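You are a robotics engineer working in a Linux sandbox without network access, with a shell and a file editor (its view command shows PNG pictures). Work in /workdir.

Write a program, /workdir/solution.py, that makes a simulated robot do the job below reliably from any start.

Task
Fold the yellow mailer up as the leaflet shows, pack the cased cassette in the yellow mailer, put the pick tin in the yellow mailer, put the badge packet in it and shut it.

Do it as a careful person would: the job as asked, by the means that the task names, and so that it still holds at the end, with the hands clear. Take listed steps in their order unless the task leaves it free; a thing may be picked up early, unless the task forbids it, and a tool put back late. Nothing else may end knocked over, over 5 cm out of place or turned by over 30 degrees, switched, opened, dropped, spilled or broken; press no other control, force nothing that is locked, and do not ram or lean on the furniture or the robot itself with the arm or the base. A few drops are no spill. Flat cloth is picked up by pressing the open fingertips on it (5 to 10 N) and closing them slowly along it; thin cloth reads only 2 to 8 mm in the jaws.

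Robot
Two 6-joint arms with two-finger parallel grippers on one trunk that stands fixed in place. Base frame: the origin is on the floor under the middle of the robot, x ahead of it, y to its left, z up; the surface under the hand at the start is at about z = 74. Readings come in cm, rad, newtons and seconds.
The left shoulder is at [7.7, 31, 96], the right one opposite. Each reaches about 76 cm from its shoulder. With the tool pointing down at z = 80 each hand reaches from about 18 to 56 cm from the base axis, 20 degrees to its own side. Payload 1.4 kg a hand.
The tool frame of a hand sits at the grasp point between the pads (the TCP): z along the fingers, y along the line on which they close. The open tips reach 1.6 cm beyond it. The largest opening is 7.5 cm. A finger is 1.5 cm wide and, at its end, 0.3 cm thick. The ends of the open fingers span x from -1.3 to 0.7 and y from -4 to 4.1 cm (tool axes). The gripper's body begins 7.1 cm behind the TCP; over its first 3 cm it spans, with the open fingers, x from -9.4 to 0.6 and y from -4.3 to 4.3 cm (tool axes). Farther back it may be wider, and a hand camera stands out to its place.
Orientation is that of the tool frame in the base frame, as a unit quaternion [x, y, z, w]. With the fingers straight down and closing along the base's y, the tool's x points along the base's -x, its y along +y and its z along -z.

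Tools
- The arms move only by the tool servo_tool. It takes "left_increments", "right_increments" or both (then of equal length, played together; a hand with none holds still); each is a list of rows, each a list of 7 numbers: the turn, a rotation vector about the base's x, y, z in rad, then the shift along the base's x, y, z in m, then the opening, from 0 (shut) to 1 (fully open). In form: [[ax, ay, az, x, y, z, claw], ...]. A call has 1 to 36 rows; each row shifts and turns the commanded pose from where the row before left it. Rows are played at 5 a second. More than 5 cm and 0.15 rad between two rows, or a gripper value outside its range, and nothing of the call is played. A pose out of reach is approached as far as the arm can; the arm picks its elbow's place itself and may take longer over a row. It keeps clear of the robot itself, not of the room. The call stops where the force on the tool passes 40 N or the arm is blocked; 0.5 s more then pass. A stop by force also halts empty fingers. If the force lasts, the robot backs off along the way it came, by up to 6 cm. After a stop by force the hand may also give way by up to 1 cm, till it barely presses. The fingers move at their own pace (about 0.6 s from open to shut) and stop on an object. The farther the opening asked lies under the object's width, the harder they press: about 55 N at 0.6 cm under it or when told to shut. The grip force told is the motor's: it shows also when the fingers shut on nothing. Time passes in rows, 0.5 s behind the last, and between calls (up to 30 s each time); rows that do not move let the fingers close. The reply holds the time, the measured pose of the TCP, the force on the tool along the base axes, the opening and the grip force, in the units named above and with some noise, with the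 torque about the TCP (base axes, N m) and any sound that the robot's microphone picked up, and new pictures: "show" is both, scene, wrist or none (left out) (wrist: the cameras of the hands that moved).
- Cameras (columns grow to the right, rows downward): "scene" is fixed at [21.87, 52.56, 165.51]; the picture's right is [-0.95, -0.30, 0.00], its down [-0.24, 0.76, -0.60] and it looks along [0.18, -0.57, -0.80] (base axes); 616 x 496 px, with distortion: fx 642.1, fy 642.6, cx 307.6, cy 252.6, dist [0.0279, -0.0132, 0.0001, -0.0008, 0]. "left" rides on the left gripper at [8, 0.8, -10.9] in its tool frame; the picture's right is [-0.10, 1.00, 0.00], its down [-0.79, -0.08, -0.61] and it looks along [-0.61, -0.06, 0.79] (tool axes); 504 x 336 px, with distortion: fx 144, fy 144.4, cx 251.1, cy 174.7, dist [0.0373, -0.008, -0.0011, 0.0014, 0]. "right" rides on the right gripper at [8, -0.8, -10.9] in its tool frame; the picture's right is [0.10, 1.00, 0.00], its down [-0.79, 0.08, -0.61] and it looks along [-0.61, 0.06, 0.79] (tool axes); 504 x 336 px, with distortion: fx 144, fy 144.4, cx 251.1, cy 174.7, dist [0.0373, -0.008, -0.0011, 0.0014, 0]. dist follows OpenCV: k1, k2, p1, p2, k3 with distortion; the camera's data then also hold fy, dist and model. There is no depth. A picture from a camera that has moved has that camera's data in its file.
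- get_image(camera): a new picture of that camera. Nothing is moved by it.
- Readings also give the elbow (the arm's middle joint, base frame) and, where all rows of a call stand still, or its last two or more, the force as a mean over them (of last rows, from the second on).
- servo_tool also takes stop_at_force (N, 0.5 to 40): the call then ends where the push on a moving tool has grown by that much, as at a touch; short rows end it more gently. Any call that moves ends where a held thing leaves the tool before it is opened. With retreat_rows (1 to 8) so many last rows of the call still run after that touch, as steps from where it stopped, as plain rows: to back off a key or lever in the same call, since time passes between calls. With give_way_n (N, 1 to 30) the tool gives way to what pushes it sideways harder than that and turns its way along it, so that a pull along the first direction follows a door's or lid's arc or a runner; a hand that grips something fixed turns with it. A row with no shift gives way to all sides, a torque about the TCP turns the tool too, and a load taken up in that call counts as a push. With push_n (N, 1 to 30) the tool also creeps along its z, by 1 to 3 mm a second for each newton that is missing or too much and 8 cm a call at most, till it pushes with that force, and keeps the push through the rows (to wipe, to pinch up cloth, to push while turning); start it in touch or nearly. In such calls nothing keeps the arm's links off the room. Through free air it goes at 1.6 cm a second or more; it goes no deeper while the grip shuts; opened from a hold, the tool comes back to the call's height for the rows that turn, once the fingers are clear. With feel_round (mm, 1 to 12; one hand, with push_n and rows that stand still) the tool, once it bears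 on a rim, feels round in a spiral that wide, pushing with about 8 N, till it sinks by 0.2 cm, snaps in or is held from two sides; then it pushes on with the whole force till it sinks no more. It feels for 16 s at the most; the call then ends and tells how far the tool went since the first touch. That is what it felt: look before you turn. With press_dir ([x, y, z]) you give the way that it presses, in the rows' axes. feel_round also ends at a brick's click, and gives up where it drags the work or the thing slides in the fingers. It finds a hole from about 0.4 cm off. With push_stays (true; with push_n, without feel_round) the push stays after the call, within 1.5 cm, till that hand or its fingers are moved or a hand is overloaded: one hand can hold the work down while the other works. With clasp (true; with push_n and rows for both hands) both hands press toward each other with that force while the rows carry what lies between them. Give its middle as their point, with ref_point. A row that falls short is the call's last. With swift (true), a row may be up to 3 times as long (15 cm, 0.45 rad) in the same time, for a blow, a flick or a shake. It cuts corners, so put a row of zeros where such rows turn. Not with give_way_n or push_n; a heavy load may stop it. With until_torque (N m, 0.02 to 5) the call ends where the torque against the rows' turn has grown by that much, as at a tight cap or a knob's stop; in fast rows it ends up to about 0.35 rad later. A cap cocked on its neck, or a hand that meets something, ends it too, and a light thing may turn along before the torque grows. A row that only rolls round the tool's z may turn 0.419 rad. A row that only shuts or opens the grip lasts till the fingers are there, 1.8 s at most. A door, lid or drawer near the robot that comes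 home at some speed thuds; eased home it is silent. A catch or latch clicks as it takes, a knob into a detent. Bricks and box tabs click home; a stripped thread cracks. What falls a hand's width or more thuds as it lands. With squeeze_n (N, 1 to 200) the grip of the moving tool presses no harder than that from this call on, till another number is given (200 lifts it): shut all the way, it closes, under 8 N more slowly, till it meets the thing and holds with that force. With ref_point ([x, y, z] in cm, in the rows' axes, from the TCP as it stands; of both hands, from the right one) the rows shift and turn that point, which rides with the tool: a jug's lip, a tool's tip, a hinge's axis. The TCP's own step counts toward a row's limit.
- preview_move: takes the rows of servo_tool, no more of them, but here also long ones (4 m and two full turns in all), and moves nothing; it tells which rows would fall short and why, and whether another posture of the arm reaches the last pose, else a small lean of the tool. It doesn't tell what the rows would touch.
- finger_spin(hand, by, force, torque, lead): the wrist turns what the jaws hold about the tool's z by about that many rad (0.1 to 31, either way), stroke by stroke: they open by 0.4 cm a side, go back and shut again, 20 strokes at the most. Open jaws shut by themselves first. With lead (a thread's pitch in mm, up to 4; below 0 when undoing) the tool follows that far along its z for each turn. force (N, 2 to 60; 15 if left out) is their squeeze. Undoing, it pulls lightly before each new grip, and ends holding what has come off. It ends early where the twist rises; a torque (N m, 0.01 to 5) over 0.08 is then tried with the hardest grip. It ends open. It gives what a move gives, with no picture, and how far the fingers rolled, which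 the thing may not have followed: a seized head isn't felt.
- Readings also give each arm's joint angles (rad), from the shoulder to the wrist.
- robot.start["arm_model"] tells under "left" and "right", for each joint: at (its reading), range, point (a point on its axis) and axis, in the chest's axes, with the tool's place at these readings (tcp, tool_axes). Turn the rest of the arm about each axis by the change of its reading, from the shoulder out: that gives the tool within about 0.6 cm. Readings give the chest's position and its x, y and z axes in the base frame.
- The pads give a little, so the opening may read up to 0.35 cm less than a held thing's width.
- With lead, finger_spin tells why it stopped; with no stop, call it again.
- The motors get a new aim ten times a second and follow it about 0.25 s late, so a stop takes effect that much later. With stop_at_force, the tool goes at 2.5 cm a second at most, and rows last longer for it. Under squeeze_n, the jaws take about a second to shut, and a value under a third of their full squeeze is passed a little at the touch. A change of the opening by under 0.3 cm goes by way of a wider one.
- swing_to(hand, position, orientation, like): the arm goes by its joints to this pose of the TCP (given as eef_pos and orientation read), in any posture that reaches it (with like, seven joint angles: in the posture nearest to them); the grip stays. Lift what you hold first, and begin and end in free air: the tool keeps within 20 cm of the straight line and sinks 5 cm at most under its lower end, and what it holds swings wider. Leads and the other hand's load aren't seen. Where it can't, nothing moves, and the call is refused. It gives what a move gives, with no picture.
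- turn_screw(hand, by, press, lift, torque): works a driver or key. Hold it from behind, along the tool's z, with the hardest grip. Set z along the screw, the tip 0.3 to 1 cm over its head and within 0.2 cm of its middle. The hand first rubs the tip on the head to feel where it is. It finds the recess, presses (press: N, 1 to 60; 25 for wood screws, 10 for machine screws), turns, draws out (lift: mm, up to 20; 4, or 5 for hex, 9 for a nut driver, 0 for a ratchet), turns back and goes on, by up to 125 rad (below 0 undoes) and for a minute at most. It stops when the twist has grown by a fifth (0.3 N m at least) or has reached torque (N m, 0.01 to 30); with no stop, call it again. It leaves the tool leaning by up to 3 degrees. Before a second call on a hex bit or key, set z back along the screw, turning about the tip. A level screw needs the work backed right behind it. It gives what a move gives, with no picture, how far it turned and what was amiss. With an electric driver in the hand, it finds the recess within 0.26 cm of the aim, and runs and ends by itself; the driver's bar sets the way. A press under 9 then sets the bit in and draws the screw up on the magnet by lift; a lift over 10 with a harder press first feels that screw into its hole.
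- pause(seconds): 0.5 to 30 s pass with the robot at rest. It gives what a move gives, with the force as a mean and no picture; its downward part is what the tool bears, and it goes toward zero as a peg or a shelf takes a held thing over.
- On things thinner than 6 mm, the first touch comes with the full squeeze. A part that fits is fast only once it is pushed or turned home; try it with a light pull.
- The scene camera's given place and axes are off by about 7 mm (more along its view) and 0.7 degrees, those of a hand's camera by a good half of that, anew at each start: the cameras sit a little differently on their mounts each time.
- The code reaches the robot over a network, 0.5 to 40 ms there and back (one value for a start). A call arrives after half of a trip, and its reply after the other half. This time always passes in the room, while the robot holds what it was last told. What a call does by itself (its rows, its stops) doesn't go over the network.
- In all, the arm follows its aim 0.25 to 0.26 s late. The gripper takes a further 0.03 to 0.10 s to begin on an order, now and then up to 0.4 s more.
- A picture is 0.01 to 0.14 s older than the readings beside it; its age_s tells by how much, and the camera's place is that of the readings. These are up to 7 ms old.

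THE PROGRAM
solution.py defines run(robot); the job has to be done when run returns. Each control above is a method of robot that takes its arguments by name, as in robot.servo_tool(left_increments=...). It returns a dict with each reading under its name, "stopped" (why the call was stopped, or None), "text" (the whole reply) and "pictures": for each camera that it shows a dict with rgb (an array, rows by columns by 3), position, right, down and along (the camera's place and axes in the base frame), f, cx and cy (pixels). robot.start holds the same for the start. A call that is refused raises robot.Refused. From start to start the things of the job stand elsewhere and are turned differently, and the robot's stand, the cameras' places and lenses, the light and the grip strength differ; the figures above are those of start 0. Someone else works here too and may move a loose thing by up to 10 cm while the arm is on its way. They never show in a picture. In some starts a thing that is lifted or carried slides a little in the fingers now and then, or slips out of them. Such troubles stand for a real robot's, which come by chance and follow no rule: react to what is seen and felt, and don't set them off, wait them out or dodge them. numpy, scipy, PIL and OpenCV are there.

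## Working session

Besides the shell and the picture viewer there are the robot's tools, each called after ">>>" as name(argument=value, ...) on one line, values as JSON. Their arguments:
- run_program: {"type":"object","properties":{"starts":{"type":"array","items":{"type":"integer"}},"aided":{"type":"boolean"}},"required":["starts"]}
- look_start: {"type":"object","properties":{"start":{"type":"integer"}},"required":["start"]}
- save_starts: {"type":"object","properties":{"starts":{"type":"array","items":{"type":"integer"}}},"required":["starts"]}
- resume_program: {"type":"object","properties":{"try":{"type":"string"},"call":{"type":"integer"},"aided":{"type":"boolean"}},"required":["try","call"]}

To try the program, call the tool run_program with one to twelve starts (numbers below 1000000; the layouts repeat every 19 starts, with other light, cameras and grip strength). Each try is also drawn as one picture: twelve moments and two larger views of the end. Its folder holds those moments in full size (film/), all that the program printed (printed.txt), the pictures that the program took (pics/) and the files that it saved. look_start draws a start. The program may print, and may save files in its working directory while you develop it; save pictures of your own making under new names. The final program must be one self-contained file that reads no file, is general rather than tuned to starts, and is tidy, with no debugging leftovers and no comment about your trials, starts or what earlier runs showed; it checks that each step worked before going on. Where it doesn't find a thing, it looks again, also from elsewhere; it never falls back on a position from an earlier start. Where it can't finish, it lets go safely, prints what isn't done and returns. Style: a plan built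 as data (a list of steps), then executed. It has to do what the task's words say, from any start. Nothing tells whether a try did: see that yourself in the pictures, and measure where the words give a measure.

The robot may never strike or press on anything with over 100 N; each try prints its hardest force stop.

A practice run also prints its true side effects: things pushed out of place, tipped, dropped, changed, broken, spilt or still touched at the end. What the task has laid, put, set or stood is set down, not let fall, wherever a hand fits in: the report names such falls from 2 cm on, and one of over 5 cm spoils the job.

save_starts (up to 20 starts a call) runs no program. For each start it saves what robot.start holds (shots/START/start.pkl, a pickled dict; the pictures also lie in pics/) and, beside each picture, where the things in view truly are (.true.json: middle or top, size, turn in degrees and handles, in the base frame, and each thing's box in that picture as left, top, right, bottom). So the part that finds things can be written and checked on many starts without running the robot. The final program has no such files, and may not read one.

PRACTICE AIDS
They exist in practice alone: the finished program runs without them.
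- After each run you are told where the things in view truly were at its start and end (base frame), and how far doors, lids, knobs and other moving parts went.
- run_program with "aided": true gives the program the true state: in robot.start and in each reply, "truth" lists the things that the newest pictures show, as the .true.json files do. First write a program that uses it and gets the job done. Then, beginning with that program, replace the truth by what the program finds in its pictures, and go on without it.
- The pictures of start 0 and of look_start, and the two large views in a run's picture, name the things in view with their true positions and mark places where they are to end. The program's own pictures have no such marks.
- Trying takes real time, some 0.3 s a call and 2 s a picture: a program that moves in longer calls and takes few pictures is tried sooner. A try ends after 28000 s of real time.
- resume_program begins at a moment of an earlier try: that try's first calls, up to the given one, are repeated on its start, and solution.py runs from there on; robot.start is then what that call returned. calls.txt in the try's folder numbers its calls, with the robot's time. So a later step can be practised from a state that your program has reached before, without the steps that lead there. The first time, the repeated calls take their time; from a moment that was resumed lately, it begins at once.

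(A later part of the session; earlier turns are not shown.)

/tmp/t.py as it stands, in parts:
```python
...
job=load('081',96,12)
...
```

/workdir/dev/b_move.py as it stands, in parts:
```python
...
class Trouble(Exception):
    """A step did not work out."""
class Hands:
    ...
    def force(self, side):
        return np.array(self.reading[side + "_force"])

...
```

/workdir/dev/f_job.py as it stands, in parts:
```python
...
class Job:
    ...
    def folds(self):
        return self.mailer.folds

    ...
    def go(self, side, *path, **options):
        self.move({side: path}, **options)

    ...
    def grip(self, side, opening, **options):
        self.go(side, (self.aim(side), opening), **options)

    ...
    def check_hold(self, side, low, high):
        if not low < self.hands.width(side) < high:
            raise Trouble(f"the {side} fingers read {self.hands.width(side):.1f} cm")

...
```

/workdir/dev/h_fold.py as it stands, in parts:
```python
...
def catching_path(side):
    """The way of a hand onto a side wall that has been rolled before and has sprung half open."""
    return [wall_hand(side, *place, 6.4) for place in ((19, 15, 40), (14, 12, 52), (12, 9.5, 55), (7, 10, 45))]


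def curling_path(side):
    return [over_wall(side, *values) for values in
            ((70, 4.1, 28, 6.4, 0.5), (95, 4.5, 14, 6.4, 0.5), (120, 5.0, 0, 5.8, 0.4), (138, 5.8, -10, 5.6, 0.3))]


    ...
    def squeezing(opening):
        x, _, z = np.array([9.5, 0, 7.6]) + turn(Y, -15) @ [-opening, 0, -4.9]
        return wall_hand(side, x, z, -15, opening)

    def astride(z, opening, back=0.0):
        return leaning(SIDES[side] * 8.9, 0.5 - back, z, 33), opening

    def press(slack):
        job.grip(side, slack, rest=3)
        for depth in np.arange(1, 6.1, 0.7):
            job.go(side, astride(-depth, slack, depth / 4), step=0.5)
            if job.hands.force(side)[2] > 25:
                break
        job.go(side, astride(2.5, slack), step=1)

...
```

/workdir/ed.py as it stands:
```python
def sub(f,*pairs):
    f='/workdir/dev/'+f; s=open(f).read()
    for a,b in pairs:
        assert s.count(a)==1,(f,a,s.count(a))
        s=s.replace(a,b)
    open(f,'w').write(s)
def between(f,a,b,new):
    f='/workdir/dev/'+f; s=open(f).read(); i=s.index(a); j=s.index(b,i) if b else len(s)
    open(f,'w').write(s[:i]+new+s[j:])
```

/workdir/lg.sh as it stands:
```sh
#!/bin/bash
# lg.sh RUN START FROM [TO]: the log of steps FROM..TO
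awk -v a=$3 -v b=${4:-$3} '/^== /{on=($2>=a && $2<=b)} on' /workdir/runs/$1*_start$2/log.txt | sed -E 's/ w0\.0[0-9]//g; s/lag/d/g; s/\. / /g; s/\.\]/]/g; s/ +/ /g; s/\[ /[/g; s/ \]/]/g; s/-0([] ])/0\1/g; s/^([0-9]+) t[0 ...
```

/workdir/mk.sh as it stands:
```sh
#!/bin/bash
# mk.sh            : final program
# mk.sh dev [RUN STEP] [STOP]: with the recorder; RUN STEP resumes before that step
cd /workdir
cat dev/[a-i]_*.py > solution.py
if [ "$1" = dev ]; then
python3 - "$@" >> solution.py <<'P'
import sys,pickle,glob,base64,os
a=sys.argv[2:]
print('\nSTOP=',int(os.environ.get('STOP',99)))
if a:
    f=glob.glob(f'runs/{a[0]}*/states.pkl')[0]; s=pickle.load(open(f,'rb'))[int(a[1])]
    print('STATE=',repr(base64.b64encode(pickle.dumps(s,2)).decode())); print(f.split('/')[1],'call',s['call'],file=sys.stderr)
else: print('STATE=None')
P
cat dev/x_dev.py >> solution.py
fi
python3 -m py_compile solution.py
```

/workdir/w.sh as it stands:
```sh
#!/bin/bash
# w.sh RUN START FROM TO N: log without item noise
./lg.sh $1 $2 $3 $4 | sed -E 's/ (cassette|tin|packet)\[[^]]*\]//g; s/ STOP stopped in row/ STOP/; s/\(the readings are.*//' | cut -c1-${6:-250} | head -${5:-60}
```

>>> resume_program(try="090_start189", call=290, aided=true)

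```text
start 189: the program ran to its end; ended at 437 s after 59 calls; force stops 0; side effects: none; picture: runs/092_start189/film.png
truly, at the start (base frame, cm): yellow mailer middle [24.7, -12.9, 74.1], turned -79.0 degrees; cased cassette middle [50.4, -41.9, 77.4], turned -1.0 degrees; yellow mailer inside top [25.1, -12.8, 74.3], turned -79.0 degrees; pick tin middle [38.3, 17.5, 74.8], turned 12.0 degrees; badge packet middle [51.2, 7.6, 74.8], turned -22.0 degrees; yellow mailer left back ear middle [31.8, 0.3, 74.1], turned to 0.0 degrees (shut 90.0, open 0.0); yellow mailer left wall top middle [21.5, 3.8, 74.1], turned to 0.0 degrees (shut 90.0, open 0.0); yellow mailer left outer wall middle [22.3, -0.1, 74.1], turned to -0.0 degrees (shut 90.0, open 0.0); yellow mailer left inner wall middle [20.8, 7.7, 74.1], turned to 0.0 degrees (shut 90.0, open 0.0); yellow mailer right back ear middle [36.2, -22.5, 74.1], turned to 0.0 degrees (shut 90.0, open 0.0); yellow mailer right outer wall middle [27.2, -25.6, 74.1], turned to -0.0 degrees (shut 90.0, open 0.0); yellow mailer right wall top middle [27.9, -29.5, 74.1], turned to 0.0 degrees (shut 90.0, open 0.0); yellow mailer left lid wing middle [41.3, 1.4, 74.1], turned to 0.0 degrees (shut 90.0, open 0.0); yellow mailer right inner wall middle [28.7, -33.4, 74.1], turned to 0.0 degrees (shut 90.0, open 0.0); yellow mailer back wall middle [34.1, -11.1, 74.1], turned to -0.0 degrees (shut 90.0, open 0.0); yellow mailer left front ear middle [13.3, -3.2, 74.1], turned to -0.0 degrees (shut 90.0, open 0.0)
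truly, at the end (base frame, cm): yellow mailer middle [40.0, -3.2, 74.1], turned -90.0 degrees; cased cassette middle [50.4, -41.9, 77.4], turned -1.0 degrees; yellow mailer inside top [40.4, -3.2, 74.3], turned -90.0 degrees; pick tin middle [50.9, 26.8, 74.8], turned -40.0 degrees; badge packet middle [57.0, 16.4, 74.8], turned -21.0 degrees; yellow mailer left wall top middle [40.0, 5.9, 81.5], turned to 87.5 degrees (shut 90.0, open 0.0); yellow mailer left lid wing middle [47.3, 7.7, 87.1], turned to -1.2 degrees (shut 90.0, open 0.0); yellow mailer right wall top middle [39.9, -12.2, 81.5], turned to 89.5 degrees (shut 90.0, open 0.0); yellow mailer right lid wing middle [47.2, -14.1, 87.1], turned to 0.1 degrees (shut 90.0, open 0.0); yellow mailer left front ear middle [36.5, 5.9, 77.8], turned to 89.5 degrees (shut 90.0, open 0.0); yellow mailer right front ear middle [36.5, -12.1, 77.8], turned to 89.5 degrees (shut 90.0, open 0.0); yellow mailer left outer wall middle [40.0, 6.2, 77.8], turned to 89.6 degrees (shut 90.0, open 0.0); yellow mailer left inner wall middle [40.0, 5.5, 77.9], turned to 91.9 degrees (shut 90.0, open 0.0); yellow mailer right outer wall middle [39.9, -12.5, 77.8], turned to 89.6 degrees (shut 90.0, open 0.0); yellow mailer right inner wall middle [39.9, -11.8, 77.9], turned to 90.0 degrees (shut 90.0, open 0.0); yellow mailer left back ear middle [43.6, 5.8, 77.9], turned to 89.5 degrees (shut 90.0, open 0.0)
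truly, parts that move: yellow mailer left back ear turns from 90 (shut) to 0 (open) degrees: 0 at the start, 0 to 172 on the way, 89.5 at the end; yellow mailer left wall top turns from 90 (shut) to 0 (open) degrees: 0 at the start, -0.2 to 91 on the way, 87.5 at the end; yellow mailer left outer wall turns from 90 (shut) to 0 (open) degrees: -0 at the start, -0.1 to 90.4 on the way, 89.6 at the end; yellow mailer left inner wall turns from 90 (shut) to 0 (open) degrees: 0 at the start, 0 to 120.8 on the way, 91.9 at the end; yellow mailer right back ear turns from 90 (shut) to 0 (open) degrees: 0 at the start, 0 to 172 on the way, 89.5 at the end; yellow mailer right outer wall turns from 90 (shut) to 0 (open) degrees: -0 at the start, -0.1 to 90.4 on the way, 89.6 at the end; yellow mailer right wall top turns from 90 (shut) to 0 (open) degrees: 0 at the start, -0.1 to 90.8 on the way, 89.5 at the end; yellow mailer left lid wing turns from 90 (shut) to 0 (open) degrees: 0 at the start, -2.8 to 0.1 on the way, -1.2 at the end
stopped before 18 t 436.9
```

```bash
cd /workdir; ./w.sh 092 189 16 16 70 200 | tail -n +17 | grep -v '^[0-9]* 27[0-9]>' | head -40; ./mk.sh dev 090_start191 23
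```

```text
 LOOK2 pics..9 ok 0.85/513 0.1s M[36.4 -4 74 -90.3] err[-0.2 0 -0.3] 
313 1886>1847 R[7.9 1.6 3.4] d[1.9 -1.1 -0.6] F[-2 1 0] w1.95 g1 | rwt=70 riw=106 M[36.9 -2.7 74.2 -89 0] STOP 6 (right hand): the held thing left the tool; the c
316 1886>1847 R[8.3 1.6 3.4] d[1.6 -1.1 -0.6] F[1 -2 3] w1.67 g4 L[-20.9 -2.5 17.1] d[-0.1 0 -0.1] F[0 -1 0] w4.06
317 1886>1849 R[7 2 4.3] d[2.8 -1.4 -1.5] F[2 -2 9] w0.94 g60 | rwt=60 riw=120 M[37.4 -2.1 74.6 -89 3]
318 1886>1850 R[8.1 1.2 3.5] d[0.7 -0.6 -0.4] F[-2 0 2] w0.80 g55 M[36.7 -2.9 74.6 -90 2]
319 1852>1839 R[8.4 0.8 3.3] d[0.5 -0.3 -0.2] F[4 -2 2] w1.22 g4 | rwt=70 riw=106 M[36.4 -3.6 74.1 -90 0]
320 1852>1841 R[8.4 0.9 3.3] d[0.5 -0.6 -4.3] F[0 0 0] w0.98 g7 | riw=110 STOP 1 (right hand): the held thing left the tool; the c
323 1852>1841 R[7.9 2 1.6] d[1 -1.7 -2.4] F[5 -6 18] w0.94 g4 L[-20.9 -2.5 17.1] d[0 0 -0.1] F[1 0 0] w4.06 | rwt=80 riw=100 M[37.3 -3 74.3 -90 1] !heard: click, click
324 1852>1841 R[7.9 2.1 1.5] d[0.9 -1.9 -3.1] F[2 -7 25] w0.94 g4 | rwt=88 riw=92
325 1852>1844 R[9.2 0.3 2.2] d[-0.3 0.2 0.4] F[0 0 -3] w0.94 g4 M[35.4 -4.2 74.5 -90 2]
326 1858>1839 R[9.2 0.3 2.1] d[-0.3 0.3 0.4] F[0 0 -1] w1.42 M[35.5 -4.2 74.1 -90 0]
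327 1858>1841 R[8.8 0.7 1.2] d[0.1 -0.4 -2.2] F[3 -8 23] w1.44 g2
328 1858>1841 R[8.8 0.7 1.1] d[0.1 -0.6 -2.8] F[5 -10 31] w1.48 g3
329 1858>1844 R[9.1 0.4 2.3] d[-0.2 0.2 0.2] F[1 -1 -6] w1.43
330 1886>1859 R[9.1 0.3 2.7] d[-0.2 0.2 0.3] F[-1 0 -1] w2.54
331 1887>1869 R[9.1 0.4 2.8] d[-0.2 0.2 0.2] F[0 0 -1] w3.23
332 1887>1870 R[9.6 -1.6 9.9] d[0 0.1 0.2] F[-1 1 -2] w3.23
333 1871>1070 R[20.9 -2.4 17] d[0.1 0.1 0] F[-1 -2 0] w4.06
 LOOK3 pics..12 ok 0.86/690 0.2s M[35.3 -4.1 73.8 -89.7] err[-0.3 0 0.3] bw=83(84)090_start191 call 526
```

>>> resume_program(try="090_start191", call=526, aided=true)

```text
start 191: the program ran to its end; ended at 687 s after 38 calls; force stops 0; side effects: none; picture: runs/093_start191/film.png
truly, at the start (base frame, cm): yellow mailer middle [42.7, 8.6, 74.1], turned -105.0 degrees; cased cassette middle [43.9, -31.1, 77.4], turned 5.0 degrees; yellow mailer inside top [43.1, 8.5, 74.3], turned -105.0 degrees; pick tin middle [57.3, 37.4, 74.8], turned 33.0 degrees; badge packet middle [36.1, 37.6, 74.8], turned -1.0 degrees; yellow mailer right front ear middle [30.7, -0.3, 74.1], turned to -0.0 degrees (shut 90.0, open 0.0); red plug middle [34.4, 52.1, 74.6], turned 0.0 degrees; yellow plug middle [37.4, 51.8, 74.6], turned 0.0 degrees; yellow mailer right wall top middle [38.5, -7.8, 74.1], turned to 0.0 degrees (shut 90.0, open 0.0); yellow mailer right outer wall middle [39.5, -3.9, 74.1], turned to -0.0 degrees (shut 90.0, open 0.0); yellow mailer right inner wall middle [37.5, -11.6, 74.1], turned to 0.0 degrees (shut 90.0, open 0.0); blue plug middle [40.4, 47.7, 74.6], turned 0.0 degrees; yellow mailer front wall middle [33.5, 11.0, 74.1], turned to -0.0 degrees (shut 90.0, open 0.0); purple plug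 middle [43.4, 46.1, 74.6], turned 0.0 degrees; yellow mailer right back ear middle [48.9, -5.0, 74.1], turned to 0.0 degrees (shut 90.0, open 0.0); modular synthesiser middle [53.3, 66.5, 77.1], turned -90.0 degrees
truly, at the end (base frame, cm): yellow mailer left wall top middle [38.3, 7.6, 81.5], turned to 87.2 degrees (shut 90.0, open 0.0); yellow mailer left front ear middle [34.8, 7.5, 77.8], turned to 89.5 degrees (shut 90.0, open 0.0); yellow mailer left outer wall middle [38.3, 8.0, 77.8], turned to 89.6 degrees (shut 90.0, open 0.0); yellow mailer right wall top middle [39.2, -10.4, 81.5], turned to 88.1 degrees (shut 90.0, open 0.0); yellow mailer left lid wing middle [39.3, 6.9, 78.6], turned to 89.2 degrees (shut 90.0, open 0.0); yellow mailer left inner wall middle [38.3, 7.3, 77.9], turned to 92.3 degrees (shut 90.0, open 0.0); yellow mailer right front ear middle [35.7, -10.5, 77.8], turned to 89.5 degrees (shut 90.0, open 0.0); yellow mailer right outer wall middle [39.2, -10.7, 77.8], turned to 89.6 degrees (shut 90.0, open 0.0); yellow mailer right inner wall middle [39.2, -10.0, 77.9], turned to 91.4 degrees (shut 90.0, open 0.0); yellow mailer right lid wing middle [40.0, -9.6, 78.6], turned to 89.1 degrees (shut 90.0, open 0.0); yellow mailer lid middle [39.6, -1.3, 81.3], turned to 96.5 degrees (shut 90.0, open 0.0); yellow mailer tuck flap middle [33.5, -1.6, 77.9], turned to 82.4 degrees (shut 90.0, open 0.0); yellow mailer front wall middle [32.6, -1.7, 77.8], turned to 86.2 degrees (shut 90.0, open 0.0); yellow mailer back wall middle [45.0, -1.1, 77.8], turned to 84.8 degrees (shut 90.0, open 0.0); purple plug middle [43.4, 46.1, 74.6], turned 0.0 degrees; blue plug middle [40.4, 47.7, 74.6], turned 0.0 degrees
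truly, parts that move: yellow mailer right front ear turns from 90 (shut) to 0 (open) degrees: -0 at the start, -25 to 166.1 on the way, 89.5 at the end; yellow mailer right wall top turns from 90 (shut) to 0 (open) degrees: 0 at the start, -0.3 to 91 on the way, 88.1 at the end; yellow mailer right outer wall turns from 90 (shut) to 0 (open) degrees: -0 at the start, -0.6 to 90.5 on the way, 89.6 at the end; yellow mailer right inner wall turns from 90 (shut) to 0 (open) degrees: 0 at the start, -0.1 to 121.3 on the way, 91.4 at the end; yellow mailer front wall turns from 90 (shut) to 0 (open) degrees: -0 at the start, -0 to 145.7 on the way, 86.2 at the end; yellow mailer right back ear turns from 90 (shut) to 0 (open) degrees: 0 at the start, 0 to 172 on the way, 89.5 at the end; yellow mailer left front ear turns from 90 (shut) to 0 (open) degrees: -0 at the start, -25 to 163.2 on the way, 89.5 at the end; yellow mailer left outer wall turns from 90 (shut) to 0 (open) degrees: -0 at the start, -0.1 to 90.4 on the way, 89.6 at the end
ALL DONE t 687.1
```

```bash
cd /workdir && ./w.sh 093 191 23 24 60 200; cat > /tmp/e.py <<'E'
exec(open('/workdir/ed.py').read())
between('h_fold.py', '''    def press(slack):''', '''def leave_side_wall''', '''    def press(slack, force):
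        job.grip(side, slack, rest=3)
        for depth in np.arange(1, 6.1, 0.7):
            job.go(side, astride(-depth, slack, depth / 4), step=0.5)
            if job.hands.force(side)[2] > force:
                break
        job.go(side, astride(2.5, slack), step=1)

    clicks = job.hands.clicks
    try:
        job.go(side, squeezing(4.6), squeezing(1.6), step=0.5)
        for slack in (1.0, 0.85, 1.15):
            job.grip(side, 0, rest=3)
            job.go(side, astride(3, 0), step=0.5)
            job.check_hold(side, 0.6, 1.4)
            press(slack, 25)
            if job.hands.clicks > clicks:
                break
        else:
            job.go(side, *[*catching_path(side), *curling_path(side)][::-1], step=1.2)
            raise Trouble(f"the tabs of the {side} wall do not click home")
    finally:
        if job.hands.clicks > clicks:
            for part in ("outer wall", "wall top", "inner wall", "front ear", "back ear"):
                job.folds[f"{side} {part}"] = 90
                job.mailer.locked.add(f"{side} {part}")
    press(1.4, 18)
    job.go(side, astride(3, 2.5), step=1)


''')
E
python3 /tmp/e.py
```

```text
== 23 shut the lid call 526 t 642
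 LOOK0 pics..3 ok 0.87/817 0.2s M[41.4 -0.8 73.7 -88.9] err[-0.1 0.3 0.1] 
 preview right hand would fall short: row 3, 4, 5 (row 3: the arm would meet the other arm; short by 1.6 cm and 0.0 rad
 preview every row is in reach
532 2074 L[2.1 11.1 5.2] d[0 0.1 -0.2] F[-3 -8 1] w5.46 M[41.5 -1.1 74.1 -89 0]
533 2075 L[2 10 5.5] d[0.1 -0.8 -0.5] F[1 4 0] w5.45 M[40.7 -1 74.1 -87 0]
534 2076>2061 R[-0.7 -2 22.1] d[0.1 -0.4 0.2] F[5 -6 -3] w7.25
 LOOK1 pics..6 ok 0.77/455 0.1s M[40.5 -0.9 73.9 -86.8] err[-0.1 0.1 0.2] 
538 2078>2061 R[-0.8 -2.2 17.5] d[0.2 -0.5 -0.3] F[1 1 1] w7.25 | tuck=54
539 2080>2061 R[-0.8 -2.7 15.4] d[0.2 -0.4 -0.1] F[-3 6 2] w7.25 | lid=50 tuck=67
540 2080>2061 R[-0.7 -2.5 13.8] d[0.1 0.1 -0.2] F[1 -1 2] w7.26 | lid=53 tuck=77
541 2080>2061 R[-0.7 -1.7 12.3] d[0.1 0.7 0.1] F[1 -4 1] w7.26 | tuck=93
542 2080>2061 R[-0.9 -1.2 11.9] d[0.2 1.1 0.3] F[5 -8 1] w7.26 | tuck=99
543 2082>2061 R[-0.9 -1.2 11.5] d[0.3 0.6 0.3] F[0 1 3] w5.60 | tuck=111
544 2082>2061 R[-1 -1.3 10.9] d[0.4 0.1 0.2] F[0 0 2] w5.31 | lid=58 tuck=116
545 2082>2061 R[-1.1 -1.5 10.2] d[0.4 -0.5 0] F[-4 3 0] w5.24 g1 | lid=62
546 2082>2061 R[-1 -1.6 10.5] d[0.3 -1 -0.9] F[0 0 4] w5.27 g2 | tuck=113
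547 2082>2061 R[-1.4 -1.7 10.1] d[0.8 -1.4 -1.4] F[5 -3 3] w5.31 g2 | lid=66
548 2085>2061 R[-1.5 -1.4 9.8] d[0.8 -1.5 -1.5] F[2 -2 5] w6.30 g2 | tuck=107
549 2085>2061 R[-1.6 -2 9.5] d[1 -2.9 -2] F[4 -5 4] w7.49 | tuck=96
550 2085>2061 R[-1.9 -3.5 7.9] d[1.2 -3.2 -1.7] F[0 0 5] w7.49 | lid=89 tuck=88 M[39.7 -0.8 74.1 -87 0]
551 2085>2061 R[-1.9 -3.5 7.7] d[1.2 -3.2 -2.7] F[3 0 9] w7.49
552 2088 R[-0.6 -6.4 14.2] d[-0.1 -0.5 0.6] F[1 -2 -2] w7.49 M[38.8 -1.4 74.1 -87 0]
553 2089 L[-14.2 11 6.6] d[0.3 0.2 0.5] F[1 0 -1] w5.46
554 2090>1070 R[22.3 -7.6 16.5] d[0.4 -0.5 0.4] F[-1 0 0] w3.99 L[-19.5 -5.7 16.7] d[0.3 0 0.4] F[0 1 0] w4.02
 LOOK2 pics..9 ok 0.95/662 0.4s M[38.6 -1.2 73.8 -87] err[-0.2 0.2 0] lid=90(91) tuck=82(87)
== 24 press the lid home call 557 t 678
558 2095 R[-0.1 -2.7 12.8] d[0.1 -0.3 0.3] F[5 -6 -2]
559 2096 R[-0.2 -2.7 7.3] d[0.2 -0.2 -4.2] F[2 -2 22] | lid=98 tuck=82
560 2097 R[-0.2 -2.9 12.5] d[0.2 -0.1 0.5] F[-1 1 -1]
561 2098>1070 R[22 -5.2 17.4] d[0.4 -0.5 0] F[-1 1 -1] w3.97 L[-19.8 -3.5 16.8] d[0.3 0 0.4] F[0 0 0] w4.02
 LOOK3 pics..12 ok 0.95/652 0.2s M[38.6 -1.2 73.9 -86.9] err[-0.2 0.2 0.1] lid=90(96)
# ALL DONE t 687.1
```

```bash
cd /workdir && ./w.sh 090 188 6 6 50 180; ./w.sh 090 180 9 9 30 180;  ./w.sh 090 184 12 12 30 180
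```

```text
== 6 fold the right back ear call 101 t 113
102 1536 R[15.3 9.7 13.5] d[0.1 -0.1 -0.1] F[0 -2 -1] w3.73 L[-7.7 2.2 11.9] d[-0.3 -0.2 0.1] F[1 2 1] w4.04
103 1537>1026 L[-3.3 9.8 1.6] d[-0.3 -0.2 -0.1] F[1 -1 1] w4.04
104 1537>1028 L[-3.2 9.7 -0.1] d[-0.2 -0.1 -3.4] F[-7 -7 16] w4.02
105 1538 R[15.4 9.4 6.1] d[0 0.1 -0.2] F[-3 -6 2] w3.73 (lF[-3 -4 16])
 LOOK7 pics..45 ok 0.70/347 0.2s M[31.1 1.2 74 -86.8] err[-0.4 -0.3 0.2] rbe=-1(0)
109 1542 R[14.8 9.6 2] d[0 -0.1 -0.7] F[3 1 2] w3.73 (lF[-3 -4 16])
110 1543 R[13.4 10.1 2] d[-1.8 -0.5 -0.6] F[8 -7 8] w3.76 (lF[-3 -4 16])
111 1546 R[10.2 9.5 5.3] d[-0.1 0.1 0.4] F[0 1 -1] w3.74 (lF[-3 -5 17])
112 1547 R[15.5 9.6 6] d[0 0 -0.1] F[-1 -1 2] w3.74 (lF[-4 -5 16])
 LOOK8 pics..48 ok 0.71/345 0.2s M[31.1 1.1 74 -86.8] err[-0.5 -0.4 0.2] rbe=-1(0)
116 1542 R[14.8 9.7 1.9] d[0 -0.1 -0.6] F[1 -2 3] w3.74 (lF[-4 -5 15])
117 1543 R[13.4 10.1 2] d[-1.8 -0.5 -0.6] F[11 0 4] w3.73 (lF[-3 -5 17])
118 1546 R[10.1 9.5 5.4] d[0 0 0.3] F[1 3 -1] w3.74 (lF[-4 -5 15])
119 1547 R[15.4 9.5 6] d[0.1 0.1 -0.1] F[-1 -3 1] w3.74 (lF[-4 -5 16])
 LOOK9 pics..51 ok 0.72/337 0.2s M[31.1 1.1 74 -86.8] err[-0.5 -0.4 0.2] rbe=-1(0)
123 1542 R[14.9 9.6 1.9] d[-0.1 0 -0.6] F[1 -3 3] w3.73 (lF[-3 -4 17])
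124 1543 R[13.4 10.1 2] d[-1.8 -0.5 -0.6] F[11 0 4] w3.76 (lF[-3 -4 16])
125 1546 R[10.1 9.4 5.5] d[0 0.1 0.2] F[1 4 -3] w3.75 (lF[-3 -5 17])
126 1547 R[15.5 9.6 6] d[0 0 -0.1] F[-1 -4 1] w3.75 (lF[-4 -4 16])
 LOOK10 pics..54 ok 0.72/341 0.2s M[31.1 1.1 74 -86.8] err[-0.5 -0.4 0.2] rbe=-1(0)
130 1542 R[14.9 9.6 1.9] d[-0.1 0 -0.6] F[3 -1 3] w3.75 (lF[-3 -4 16])
131 1543 R[13.4 10.2 2] d[-1.8 -0.5 -0.6] F[12 1 5] w3.76 (lF[-3 -4 16])
132 1546 R[12.2 10.1 4.8] d[-2.1 -0.5 0.8] F[8 -4 1] w3.76 g1 (lF[-2 -4 16]) | rbe=32
133 1547 R[15.4 9.5 6.2] d[0.1 0 -0.2] F[-3 -7 2] w3.77 (lF[-4 -5 17]) | rbe=12
# Trouble (fold the right back ear): the finger does not get under the right back ear.
134 2152>2140 R[15.3 9.6 6.2] d[0.1 -0.1 -0.1] F[0 1 -1] w4.72 (lF[-3 -5 17])
135 2152>2143 R[18.7 9.3 7.8] d[0.2 0.2 0.3] F[1 0 -2] w4.72 (lF[-4 -4 17])
136 2152>2140 L[-3.1 9.9 0.2] d[-0.1 -0.2 -0.2] F[1 0 2] w5.02
137 2152>2143 L[-3.2 9 3.3] d[0.1 0 0.6] F[0 2 -1] w5.02
138 2144>1063 R[22.2 1.4 17.1] d[0 -0.2 0] F[0 1 -1] w4.02 L[-19.8 3.6 16.7] d[0 0 0.3] F[1 1 1] w4.03
139 274>2252 R[22.2 1.3 17.1] d[0 -0.1 0] F[0 -2 -1] w4.02
140 274>2252 L[-19.8 3.5 16.7] d[0.1 0 0.3] F[0 0 0] w4.03
 LOOK11 pics..57 ok 0.90/500 0.3s M[31 1.2 74 -86.9] err[-0.6 -0.3 0.1] rbe=11(12)
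# Not yet done: fold the right back ear.
144 1536 R[15.3 9.5 13.5] d[0.1 0 -0.1] F[0 -3 0] w3.70 L[-8.2 1.8 11.9] d[0.2 0.2 0.1] F[-2 0 -1] w4.03
145 1537>1026 L[-3.5 9.8 1.7] d[0 -0.2 -0.2] F[1 1 1] w4.03
146 1537>1028 L[-3.5 9.8 -0.1] d[0 -0.2 -3.4] F[-4 -4 16] w4.02
147 1538 R[15.4 9.4 6] d[0.1 0.1 -0.1] F[-1 -3 3] w3.70 (lF[-4 -6 15])
 LOOK12 pics..60 ok 0.70/356 0.2s M[31.2 1.2 74 -86.8] err[-0.4 -0.3 0.2] rbe=12(12)
151 1542 R[14.9 9.6 2] d[-0.1 -0.1 -0.7] F[4 2 2] w3.69 (lF[-2 -4 15])
152 1543 R[12.2 10.2 2] d[-0.7 -0.6 -0.6] F[0 3 -2] w3.69 (lF[-3 -4 15])
153 1551 R[3.9 9.7 2.6] d[0 -0.1 -1.2] F[1 -6 4] w3.69 (lF[-3 -4 15]) | rbe=172
154 1552 R[6.6 9.3 9.3] d[0.1 0.3 0.4] F[-1 6 -3] w3.72 (lF[-4 -4 15]) | rbe=90
155 1553>965 L[-3.7 9.5 4.1] d[0.2 0 0.4] F[0 0 -1] w4.03
156 1554 R[14.3 9.4 13.9] d[0 0.2 0.3] F[0 0 -1] w3.72 L[-13.4 5.7 11.3] d[-0.1 -0.2 0.1] F[3 4 -1] w4.03
 LOOK13 pics..63 ok 0.91/516 0.2s M[31.1 1.3 74 -87] err[-0.5 -0.2 0] rbe=91(90)
== 9 crease the front wall call 148 t 168
149 1641>1573 R[9.1 9.4 11.6] d[0 -0.2 0] F[0 -1 0] w3.00
 LOOK13 pics..63 ok 0.77/516 0.3s M[38.2 -5.9 73.9 -90.4] err[-0.5 0 -0.4] 
153 1641>1575 R[9.2 9.3 4.7] d[-0.2 -0.1 -0.1] F[0 2 1] w3.00
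154 1641>1576 R[9.2 9.2 4.5] d[-0.1 0 0.2] F[0 0 -1] w0.19
155 1642>965 L[-16.4 -1.8 10.1] d[0 0 0.5] F[-1 1 -3] w7.46
156 1643 L[-6.9 -7.6 1.7] d[0 -0.1 -0.1] F[0 0 4]
157 1644 L[-6.9 -7.5 0.1] d[-0.1 -0.1 -1.9] F[-9 -8 21]
158 1647 R[9.2 3.7 12.4] d[-0.2 -6.6 2.8] F[2 -3 -1] | bw=18 STOP 12 (right hand): the held thing left the tool; the 
159 274>2252 R[9.2 3.7 12.5] d[0 0 0] F[0 1 1]
160 274>2252 L[-6.7 -7.4 0.4] d[0 0 0] F[0 0 0]
# Trouble (crease the front wall): the arms stopped in row 12 (right hand): the held thing left the tool; the commanded pose is now the measured one.
161 2152>2140 R[9.1 3.7 12.5] d[0 0 0] F[0 0 0] w2.98
162 2152>2140 L[-6.5 -6.5 0.8] d[-0.2 -0.8 -0.4] F[-1 1 1] w2.99
163 2152>2143 L[-8.1 -8 3.9] d[0 -0.3 0.1] F[2 2 -2] w3.00
164 2144>1063 R[21.2 -4.3 16.9] d[0.1 0.1 0.1] F[-1 0 -1] w4.00 L[-20.8 -4.6 16.8] d[0 0.1 0.3] F[0 0 -1] w4.01
165 274>2252 R[21.2 -4.3 16.9] d[0.1 0.1 0.2] F[-1 5 1] w4.00
166 274>2252 L[-20.7 -4.6 17] d[-0.1 0 0.1] F[0 -2 -1] w4.01
 LOOK14 pics..66 ok 0.79/717 0.4s M[37.9 -6.2 73.9 -90.6] err[-0.6 0 -0.6] fw=-1(0)
# Not yet done: crease the front wall.
170 1641>1573 R[8.9 9.7 11.6] d[0.1 -0.1 -0.2] F[5 -12 -2] w2.98
 LOOK15 pics..69 ok 0.75/614 0.3s M[37.9 -6.1 74 -90.6] err[-0.6 0.1 -0.6] 
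174 1641>1575 R[9.1 9.8 4.6] d[0 -0.2 -0.3] F[-2 5 1] w2.98
175 1641>1576 R[9 9.6 4.3] d[0 0 0] F[0 -1 1] w0.21
176 1643 L[-7 -7.6 1.7] d[0.1 0 -0.2] F[0 0 3]
177 1644 L[-6.9 -7.6 0] d[-0.1 0 -1.8] F[-5 -4 16]
178 1647 R[9.8 -1.8 15.1] d[-0.7 0 0.5] F[-1 3 -1] w0.21 (lF[-3 -4 14]) | fw=52 rbe=86 bw=25 M[35.5 -6.9 79.1 -96 52]
179 1648 R[9.5 6.7 10.4] d[-0.5 -0.2 -0.1] F[0 -2 -1] w0.21 (lF[-3 -3 11]) | fw=25 rbe=91 bw=18 low=3 M[38.3 -6.7 76.7 -91 25]
180 1649 L[-11.7 -7.6 11.9] d[-0.2 0 0.2] F[1 0 -2]
181 1650 R[8.8 9.6 4.5] d[0.2 -0.1 -0.2] F[1 -3 -1] w0.21 | bw=22 M[38.6 -5.7 74.6 -91 3]
== 12 stand the front wall up call 192 t 226
193 1672 R[14.1 0 13.9] d[-0.1 0 0.1] F[-1 -1 -1] w3.01 L[-12.1 -9.7 12.7] d[0.2 -0.2 0.3] F[-1 0 0] w3.97
194 1673 L[-8.7 -11.8 5.4] d[0.2 -0.2 0.3] F[1 0 2] w3.97
 LOOK18 pics..76 ok 0.80/755 0.4s M[40.1 -0.2 74 -90.2] err[0.1 -0.5 -0.2] fw=23(24)
198 1678 L[-5.3 -10 2.4] d[0.3 0 0.3] F[-2 2 5] w3.97
199 1680 L[-4.6 -7.7 4.8] d[-0.3 -1 -0.6] F[0 0 1] w0.25 | fw=54 M[41.2 -0.3 74.4 -91 2]
200 1684 L[-4.6 -6.7 4.6] d[-0.5 -1.1 -1] F[0 -3 7] w0.25 | bw=40 fw=123 M[36.7 -0.3 74.3 -91 1]
 LOOK19 pics..79 ok 0.87/634 0.4s M[36.8 -0.9 74.1 -90.9] err[0.1 -0.6 0.1] fw=121(123)
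204 1689>1026 R[4.7 2.9 1.8] d[-0.1 0.1 -0.3] F[1 -1 2] w1.53
205 1689>1028 R[4.7 3.1 0.3] d[-0.1 -0.1 -2.1] F[2 -3 8] w1.52
206 1689>1028 R[4.7 3.1 0.3] d[-0.1 0 -2.5] F[3 -3 11] w1.52
207 1689>1028 R[4.7 3.1 0.2] d[-0.1 -0.1 -2.8] F[4 -5 13] w1.52
208 1691 L[-4.9 -0.4 2.9] d[0 2.4 -1.2] F[-2 0 7] w3.83 g3 (rF[2 -4 13]) | lfe=-6 rfe=-6 bw=32 fw=138
209 1693 L[-4.7 -0.5 2.4] d[-0.2 2.9 -2.2] F[-4 -9 16] w3.80 (rF[3 -4 12]) | lfe=-14 rfe=-14 fw=142
210 1694>286 (rF[3 -4 13]) (lF[-3 -5 14])
211 1696 L[-8.2 -6 9.5] d[0.2 0.1 0.6] F[1 1 -2] w3.75 (rF[3 -3 13]) | lfe=-1 rfe=-1 fw=84
212 1700>1063 L[-21.4 -3 17.1] d[0 -0.1 0.4] F[1 0 2] w3.96 (rF[3 -4 14])
 LOOK20 pics..82 ok 0.82/562 1.2s M[37 -0.4 74 -92.1] err[0.1 -0.4 -0.1] fw=71(84) rfe=0(-1) lfe=-0(-1)
# Not yet done: stand the front wall up.
216 1672 R[14.1 0.2 14.2] d[-0.1 -0.2 -0.2] F[-1 1 0] w2.96 L[-12.2 -9.8 12.7] d[0.2 -0.2 0.3] F[-1 -1 0] w3.96 | rbe=77
217 1673 L[-8.5 -8.1 9.1] d[0 -0.1 0.3] F[0 3 0] w3.96
 LOOK21 pics..85 ok 0.83/696 0.4s M[37 -0.5 74 -92.3] err[0.1 -0.5 -0.3] fw=83(84) rbe=88(77)
221 1678 L[-5.2 -5.6 5.8] d[0.2 0 0.3] F[-2 -1 2] w3.96 | bw=35
222 1680 L[-4.9 -5.7 5.1] d[0 -0.8 -0.3] F[-2 0 4] w0.27 M[37.8 -0.2 74.1 -92 0]
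223 1684 L[-4.8 -3.7 4.5] d[-0.4 -1.1 -0.9] F[1 -2 5] w0.27 | fw=124 M[36.6 -0.3 74.3 -90 1]
 LOOK22 pics..88 ok 0.82/671 0.4s M[36.7 -0.9 74.1 -90.5] err[0.1 -0.6 -0.5] fw=121(124) rbe=86(77)
227 1689>1026 R[4.8 3.2 1.9] d[-0.2 -0.1 -0.4] F[3 -4 2] w1.47
228 1689>1028 R[4.6 3.3 0.3] d[0 -0.2 -2.2] F[2 -3 9] w1.46
229 1689>1028 R[4.5 3.2 0.3] d[0.1 -0.2 -2.5] F[1 -2 11] w1.46
230 1689>1028 R[4.6 3.3 0.3] d[0 -0.2 -2.8] F[3 -3 12] w1.46
```

```bash
cd /workdir && cat dev/d_sight.py
```

```text
# ---------------------------------------------------------------- pictures

def beads(*rods):
    """Rows of (x, y, z, radius) strung along rods, each given by its two end balls."""
    return np.vstack([np.linspace(a, b, 2 + int(np.linalg.norm(np.subtract(a, b)[:3]) / min(a[3], b[3])))
                      for a, b in rods])


def arm_balls(arm, pose, opening):
    """Balls that cover an arm whose tool is at this pose."""
    joints, axes = arm.links(arm.solve(arm.command_for(pose))[0])[:2]
    motor = joints[4] + 6.5 * np.sign(arm.axes[4, 0]) * axes[4]
    links = beads(*[([*a, 6.0], [*b, 5.5]) for a, b in zip(joints[:3], joints[1:4])],
                  ([*joints[3], 4.5], [*motor, 4.5]), ([*joints[4], 4.0], [*motor, 4.5]))
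    rods = [((-4.4, 0, -11, 3.6), (-4.4, 0, -21, 4.0)), ((0, 0, -11, 1.2), (8, 0, -11, 1.2)),
            ((8, -0.8, -11, 2.2), (8, 0.8, -11, 2.2))]
    rods += [((x, -3.6, -8.3, 2.3), (x, 3.6, -8.3, 2.3)) for x in (-1, -4.4, -7.8)]
    rods += [((0, sign * (opening / 2 + 0.2), 1.1, 1.0), (x, sign * (opening / 2 + 1.3), -6.2, 2.0))
             for sign in (-1, 1) for x in (-0.5, -3.5, -6.5)]
    hand = beads(*rods)
    return np.vstack([links, np.c_[carry(pose, hand[:, :3]), hand[:, 3]]])


def robot_balls(hands):
    """Balls that cover the robot, to tell which parts of a picture it hides."""
    shelf = beads(*[((x, -40, 83.2, 4.8), (x, 40, 83.2, 4.8)) for x in (12.7, 6, -1)])
    return np.vstack([shelf, *[arm_balls(hands.arm[side], hands.pose(side), hands.width(side)) for side in SIDES]])


class View:
    """A picture with its camera, and how the errors of arms and mounts displace that camera."""

    COARSE = 4

    def __init__(self, picture, slope, errors, balls):
        self.rgb = cv2.GaussianBlur(picture["rgb"].astype(np.float32), (0, 0), 0.6)
        self.given = frame(picture["position"], np.c_[picture["right"], picture["down"], picture["along"]])
        self.lens = np.array([[picture["f"], 0, picture["cx"]], [0, picture["fy"], picture["cy"]], [0, 0, 1]])
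        self.dist = np.array(picture["dist"], float)
        self.slope = slope
        self.displace(slope @ errors)
        green, blue = self.rgb[..., 1], self.rgb[..., 2]
        yellow = (np.minimum(green, self.rgb[..., 0]) - blue) / (green + 12)
        self.layers = np.dstack([yellow, np.log(green + 12), self.clear_range(balls)])
        some = self.rgb[::6, ::6].reshape(-1, 3)
        grey = some[(some.min(1) > 0.62 * some.max(1)) & (some.min(1) > 50) & (some.max(1) < 245)]
        white = np.median(np.r_[grey / grey[:, 1:2], np.ones((20, 3))], 0)
        self.hsv = cv2.cvtColor((self.rgb / white / 255).astype(np.float32), cv2.COLOR_RGB2HSV)

    def displace(self, six):
        self.pose = frame(self.given[:3, 3] + six[:3], spin(six[3:]) @ self.given[:3, :3])
        self.eye = self.pose[:3, 3]

    def rays(self, pixels):
        flat = cv2.undistortPoints(np.asarray(pixels, float).reshape(-1, 1, 2), self.lens, self.dist)[:, 0]
        rays = np.c_[flat, np.ones(len(flat))] @ self.pose[:3, :3].T
        return rays / np.linalg.norm(rays, axis=1, keepdims=True)

    def pixels(self, points):
        """Where points show in the picture; far outside it if they are not in front of the lens."""
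        local = carry(invert(self.pose), points)
        depth = np.maximum(local[..., 2], 1e-3)
        x, y = local[..., 0] / depth, local[..., 1] / depth
        k1, k2, p1, p2, _ = self.dist
        r2 = x * x + y * y
        radial = 1 + k1 * r2 + k2 * r2 * r2
        flat = np.stack([x * radial + 2 * p1 * x * y + p2 * (r2 + 2 * x * x),
                         y * radial + 2 * p2 * x * y + p1 * (r2 + 2 * y * y)], -1)
        limit = 1.1 * np.sum((self.lens[:2, 2] / self.lens[0, 0]) ** 2)
        return np.where((r2 < limit)[..., None], flat * np.diag(self.lens)[:2] + self.lens[:2, 2], -1e4)

    def clear_range(self, balls):
        """For each pixel, how far the camera sees before the robot is in the way."""
        height, width = self.rgb.shape[:2]
        grid = (np.mgrid[:height // self.COARSE, :width // self.COARSE] + 0.5) * self.COARSE - 0.5
        rays = self.rays(np.dstack(grid[::-1]))
        clear = np.full(len(rays), 500.0)
        for *centre, radius in balls:
            centre = centre - self.eye
            distance = np.linalg.norm(centre)
            if distance > radius + 2.5:
                covered = rays @ centre > np.sqrt(distance ** 2 - radius ** 2)
                clear[covered] = np.minimum(clear[covered], distance - radius / 2)
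        clear = clear.reshape(grid.shape[1:]).astype(np.float32)
        return cv2.resize(clear, (width, height), interpolation=cv2.INTER_NEAREST)

    def sample(self, pixels, layers=None):
        pixels = pixels.astype(np.float32)
        return cv2.remap(self.layers if layers is None else layers, pixels[..., 0], pixels[..., 1], cv2.INTER_LINEAR)


# ---------------------------------------------------------------- finding the mailer

class Outline:
    """Points along the edges of all panels, and a map that tells which panel lies where in the blank."""

    SCALE, MARGIN = 10, 36
    NAMES = list(PANELS)
    GRID = np.array([[x, y, 0] for x in np.arange(-24, 25, 3) for y in np.arange(-12, 32, 2.5)], float)

    def __init__(self):
        self.map = np.full([2 * self.SCALE * self.MARGIN] * 2, 255, np.uint8)
        owner, points, tangents = [], [], []
        for index, (_, _, _, corners) in enumerate(PANELS.values()):
            corners = np.array(corners, float)
            cv2.fillPoly(self.map, [np.round((corners + self.MARGIN) * self.SCALE).astype(np.int32)], index)
            for a, b in zip(corners, np.roll(corners, -1, 0)):
                count = int(np.linalg.norm(b - a) / 0.8)
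                for share in (np.arange(count) + 0.5) / max(count, 1):
                    owner.append(index)
                    points.append([*(a + share * (b - a)), CARD / 2])
                    tangents.append([*unit(b - a), 0])
        self.owner, self.points, self.tangents = np.array(owner), np.array(points), np.array(tangents)
        self.hangs_on = np.eye(len(PANELS), dtype=bool)
        for index, (parent, *_) in enumerate(PANELS.values()):
            if parent:
                self.hangs_on[index] |= self.hangs_on[self.NAMES.index(parent)]

    def panel_at(self, xy):
        cells = np.clip(np.round((xy + self.MARGIN) * self.SCALE), 0, len(self.map) - 1).astype(int)
        return self.map[cells[..., 1], cells[..., 0]]

    def first_hit(self, poses, eye, targets):
        """The first panel on the way from the eye through each target, and how far past the target it is."""
        rotations = poses[:, :3, :3]
        origins = np.einsum("kji,kj->ki", rotations, eye - poses[:, :3, 3])[:, None]
        rays = (targets - eye) @ rotations
        share = (CARD / 2 - origins[..., 2]) / (rays[..., 2] + 1e-9)
        hit = self.panel_at(origins[..., :2] + share[..., None] * rays[..., :2]) == np.arange(len(poses))[:, None]
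        share = np.where(hit & (share > 0), share, np.inf)
        return share.argmin(0), (share.min(0) - 1) * np.linalg.norm(targets - eye, axis=1)

    def edges(self, poses, eye, among=None):
        """Visible edge points: their panel, place, the way across the edge, and whether no card is behind."""
        chosen = slice(None) if among is None else among[self.owner]
        owner = self.owner[chosen]
        rotations = poses[owner, :3, :3]
        points = np.einsum("nij,nj->ni", rotations, self.points[chosen]) + poses[owner, :3, 3]
        tangents = np.einsum("nij,nj->ni", rotations, self.tangents[chosen])
        normals = rotations[:, :, 2]
        across = np.cross(tangents, points - eye)
        broadside = np.linalg.norm(across, axis=1) / np.linalg.norm(points - eye, axis=1)
        across /= np.linalg.norm(across, axis=1, keepdims=True)
        across *= np.sign((across * np.cross(tangents, normals)).sum(1))[:, None]
        inner = points - 0.1 * across
        points = points + CARD / 2 * normals * np.clip(4 * (across * normals).sum(1), -1, 1)[:, None]
        behind, beyond = self.first_hit(poses, eye, points + 0.3 * across)
        level = (abs((poses[behind, :3, 2] * normals).sum(1)) > 0.95) & (abs(beyond) < 1.5)
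        seen = (self.first_hit(poses, eye, inner)[1] > -0.5) & (beyond > -0.7) & ~level & (broadside > 0.3)
        return owner[seen], points[seen], across[seen], np.isinf(beyond[seen])


def edge_profiles(view, points, across, free, reach):
    """Searches across each edge point: offsets in cm, edge strength at each, and the pixels to a cm."""
    centre = view.pixels(points)
    step = (view.pixels(points + 0.02 * across) - centre) / 0.02
    scale = np.linalg.norm(step, axis=1, keepdims=True) + 1e-6
    span = np.clip(scale * reach, 2.0, 45.0)
    offsets = np.linspace(-1, 1, 25) * span
    half = np.maximum(1.3, span / 12)
    before, after = (view.sample(centre[:, None] + (offsets + shift)[..., None] * (step / scale)[:, None])
                     for shift in (-half, half))
    rim = (before[..., 0] - after[..., 0] - 0.08) / 0.25 * (before[..., 0] > 0.45)
    fold = (abs(before[..., 1] - after[..., 1]) - 0.04) / 0.2 * (np.minimum(before, after)[..., 0] > 0.4)
    shown = np.minimum(before, after)[..., 2] > np.linalg.norm(points - view.eye, axis=1)[:, None]
    shown &= shown[:, 12:13]
    return offsets / scale, np.maximum(np.where(free[:, None], rim, fold), 0) * shown, scale[:, 0], shown[:, 12]


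class Mailer:
    """What is known of the mailer, and of the errors of arms and cameras, from all pictures so far."""

    PER_ARM = len(Kinematics.SPREAD)
    WOBBLE = np.r_[[0.09] * 3, np.radians([0.16] * 3)]

    def __init__(self, hands):
        self.hands = hands
        self.outline = Outline()
        self.pose = frame((38, 0, TABLE))
        self.folds, self.locked = dict.fromkeys(PANELS, 0.0), {"base"}
        spread = np.r_[Kinematics.SPREAD, Kinematics.SPREAD, [0.6] * 3, np.radians([0.5] * 3)]
        self.errors, self.certainty = np.zeros(len(spread)), np.diag(spread ** -2.0)

    def columns(self, side):
        first = list(SIDES).index(side) * self.PER_ARM
        return slice(first, first + self.PER_ARM)

    def view(self, camera, picture):
        slope = np.zeros((6, len(self.errors)))
        if camera in SIDES:
            arm = self.hands.arm[camera]
            tool, part = arm.sensitivity(arm.solve(self.hands.read_pose(camera))[0])
            part = lever(picture["position"] - tool[:3, 3]) @ part
            part[:, -6:] = np.kron(np.eye(2), tool[:3, :3])
            slope[:, self.columns(camera)] = part
        else:
            slope[:, -6:] = np.eye(6)
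        return View(picture, slope, self.errors, robot_balls(self.hands))

    def covers(self, points):
        """Which points, given in the mailer's frame, lie under the flat blank."""
        return self.outline.panel_at(points[..., :2]) < 255

    def panel_poses(self, **changed):
        return np.array([self.pose @ placement(name, {**self.folds, **changed}) for name in PANELS])

    def search(self, views, radius, swing):
        """Finds the mailer on the table, within a radius and a turn of where it was, by the yellow in the pictures."""
        owner = self.outline.panel_at(Outline.GRID[:, :2])
        flat, owner = Outline.GRID[owner < 255], owner[owner < 255]
        poses = np.array([placement(name, self.folds) for name in PANELS])[owner]
        points = np.einsum("nij,nj->ni", poses[:, :3, :3], flat) + poses[:, :3, 3]
        for cell, angle in ((2.5, 10), (1, 3)):
            steps = np.arange(-round(radius / cell), round(radius / cell) + 1) * cell
            shifts, best = np.array([[x, y, 0] for x in steps for y in steps]), (-np.inf, None)
            for yaw in np.arange(-round(swing / angle), round(swing / angle) + 1) * angle:
                pose = level(self.pose) @ frame(rotation=turn(Z, yaw))
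                places, score = carry(pose, points) + shifts[:, None], 0
                for view in views:
                    seen = view.sample(view.pixels(places))
                    shown = seen[..., 2] > np.linalg.norm(places - view.eye, axis=2)
                    score = score + (np.clip((seen[..., 0] - 0.55) * 10, -1, 1) * shown).sum(1)
                best = max(best, (score.max(), frame(shifts[score.argmax()]) @ pose), key=lambda entry: entry[0])
            self.pose, radius, swing = best[1], 3, 9

    def track(self, views, doubt, ranges):
        """Fits the pose, known to within doubt, and the folds named in ranges; tells if the pictures bear it out."""
        pose, folds = self.pose, self.folds
        spread = (doubt, doubt, 0.1, 1, 1, 3 * doubt)
        rockings = (0, folds["back wall"]) if 8 < folds["back wall"] < 70 else (0,)
        for radius, swing in ((0, 0), (12, 40), (20, 80)):
            fits = []
            for rocked in rockings:
                self.pose, self.folds = level(pose), {**folds, "base": rocked}
                if radius:
                    self.search(views, radius, swing)
                loose = self.settle(views, spread, ranges)
                found, count = np.array([self.support([view]) for view in views]).T
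                fits.append((found.sum() / (count.sum() + 15), self.pose, self.folds, loose, found > 0.5 * count))
            share, self.pose, self.folds, loose, agrees = max(fits, key=lambda entry: entry[0])
            if share > 0.55:
                good = [view for view, agreed in zip(views, agrees) if agreed]
                self.errors, self.certainty = self.fit(good, (1, 0.6, 0.4, 0.3), spread, loose)
                for side in SIDES:
                    self.hands.arm[side].error = self.errors[self.columns(side)]
                for view in views:
                    view.displace(view.slope @ self.errors)
                return True
        self.pose, self.folds = pose, folds
        return False

    def settle(self, views, spread, ranges):
        """Fits the sure panels first, then each unsure fold, then all together; returns the slack of the folds."""
        loose = dict.fromkeys(("base", "back wall"), 8) if self.folds["base"] else {}
        ranges = {name: limits for name, limits in ranges.items() if name not in loose}
        sure = ~self.outline.hangs_on[:, [Outline.NAMES.index(name) for name in ranges]].any(1)
        self.fit(views, np.geomspace(1.5 * spread[0] + 0.5, 0.5, int(5 + 2 * spread[0])), spread, loose, sure)
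        guesses = [{}]
        if any(PANELS[name][0] in ranges for name in ranges):
            guesses += [dict(zip(ranges, ends)) for ends in zip(*ranges.values())]
        self.folds.update(max((self.scan(views, ranges, guess) for guess in guesses), key=lambda entry: entry[0])[1])
        loose.update(dict.fromkeys(ranges, 6))
        self.fit(views, (1, 0.7, 0.5, 0.4), spread, loose)
        return loose

    def support(self, views, name=None, **changed):
        """How many of the visible edge points of a panel and those on it lie on an edge, and how many there are."""
        among = self.outline.hangs_on[:, Outline.NAMES.index(name or "base")]
        poses, found, count = self.panel_poses(**changed), 0.0, 0
        for view in views:
            _, points, across, free = self.outline.edges(poses, view.eye, among)
            if len(points):
                offsets, strength, _, shown = edge_profiles(view, points, across, free, 0.3)
                found += (np.minimum(strength, 1) * (1 - 0.3 * np.linspace(-1, 1, 25) ** 2)).max(1).sum()
                count += shown.sum()
        return found, count

    def scan(self, views, ranges, guess):
        """From a guess, finds fold by fold the angles that the pictures bear out best; returns a score and these."""
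        folds = dict(guess)
        for name, (low, high) in ranges.items():
            angles = np.arange(low, high + 1, 4.0)
            found, count = np.array([self.support(views, name, **{**folds, name: angle}) for angle in angles]).T
            folds[name] = angles[np.argmax(found - 0.45 * count - abs(angles - self.folds[name]) / 30)]
        found, count = self.support(views, **folds)
        return found - 0.45 * count, folds

    def fit(self, views, reaches, doubt, loose=(), among=None):
        """Moves pose and folds onto the edges seen, and returns what these tell of the errors."""
        known, first = len(self.errors), 6 + len(PANELS)
        slack = [dict(loose).get(name, 0.05 if name in self.locked else 1.5) for name in PANELS]
        spread = np.r_[doubt[:3], np.radians([*doubt[3:], *slack]), np.ones(known), np.tile(self.WOBBLE, len(views))]
        shared = slice(first, first + known)
        prior = np.diag(spread ** -2.0)
        prior[shared, shared] = self.certainty
        start, start_folds, change = self.pose, np.array(list(self.folds.values())), np.zeros(len(spread))
        for reach in reaches:
            normal, pull, poses = prior.copy(), -prior @ change, self.panel_poses()
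            for index, view in enumerate(views):
                own = slice(first + known + 6 * index, first + known + 6 * index + 6)
                view.displace(view.slope @ (self.errors + change[shared]) + change[own])
                rows, offsets, weights = self.measure(view, poses, reach, among)
                mapping = np.zeros((first + 6, len(spread)))
                mapping[:first, :first] = np.eye(first)
                mapping[first:, shared], mapping[first:, own] = view.slope, np.eye(6)
                normal += mapping.T @ (rows.T * weights @ rows) @ mapping
                pull += mapping.T @ (rows.T * weights @ offsets)
            change += np.linalg.solve(normal, pull)
            self.pose = frame(start[:3, 3] + change[:3], spin(change[3:6]) @ start[:3, :3])
            self.folds = dict(zip(PANELS, start_folds + np.degrees(change[6:first])))
        return self.errors + change[shared], np.linalg.inv(np.linalg.inv(normal)[shared, shared])

    def measure(self, view, poses, reach, among):
        """Offsets of the edges in a picture, their weights, and how pose, folds and camera would move them."""
        owner, points, across, free = self.outline.edges(poses, view.eye, among)
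        offsets, strength, scale, _ = edge_profiles(view, points, across, free, reach)
        peak = np.minimum(strength, 1.5) * (1 - 0.6 * np.linspace(-1, 1, 25) ** 2)
        near = abs(np.arange(25) - peak.argmax(1)[:, None]) <= 1 + 12 / np.clip(scale * reach, 2, 45)[:, None]
        offset = (offsets * near * strength ** 3).sum(1) / ((near * strength ** 3).sum(1) + 1e-9)
        noise = (0.6 / scale) ** 2 + np.where(free, 0.12, 0.3) ** 2 + (0.25 * reach) ** 2
        weights = np.minimum(peak.max(1), 1) / noise / (1 + offset ** 2 / (0.1 * reach ** 2 + (0.8 / scale) ** 2))
        moment = np.cross(points, across)
        hinges = np.zeros((len(points), len(PANELS)))
        for index, (_, outward, crease, _) in enumerate(PANELS.values()):
            axis, pivot = poses[index, :3, :3] @ np.cross(outward, Z), carry(poses[index], outward * crease)
            hinges[:, index] = (moment - np.cross(pivot, across)) @ axis * self.outline.hangs_on[owner, index]
        rows = np.c_[across, moment - np.cross(self.pose[:3, 3], across), hinges,
                     -across, np.cross(view.eye, across) - moment]
        return rows, offset, weights
```

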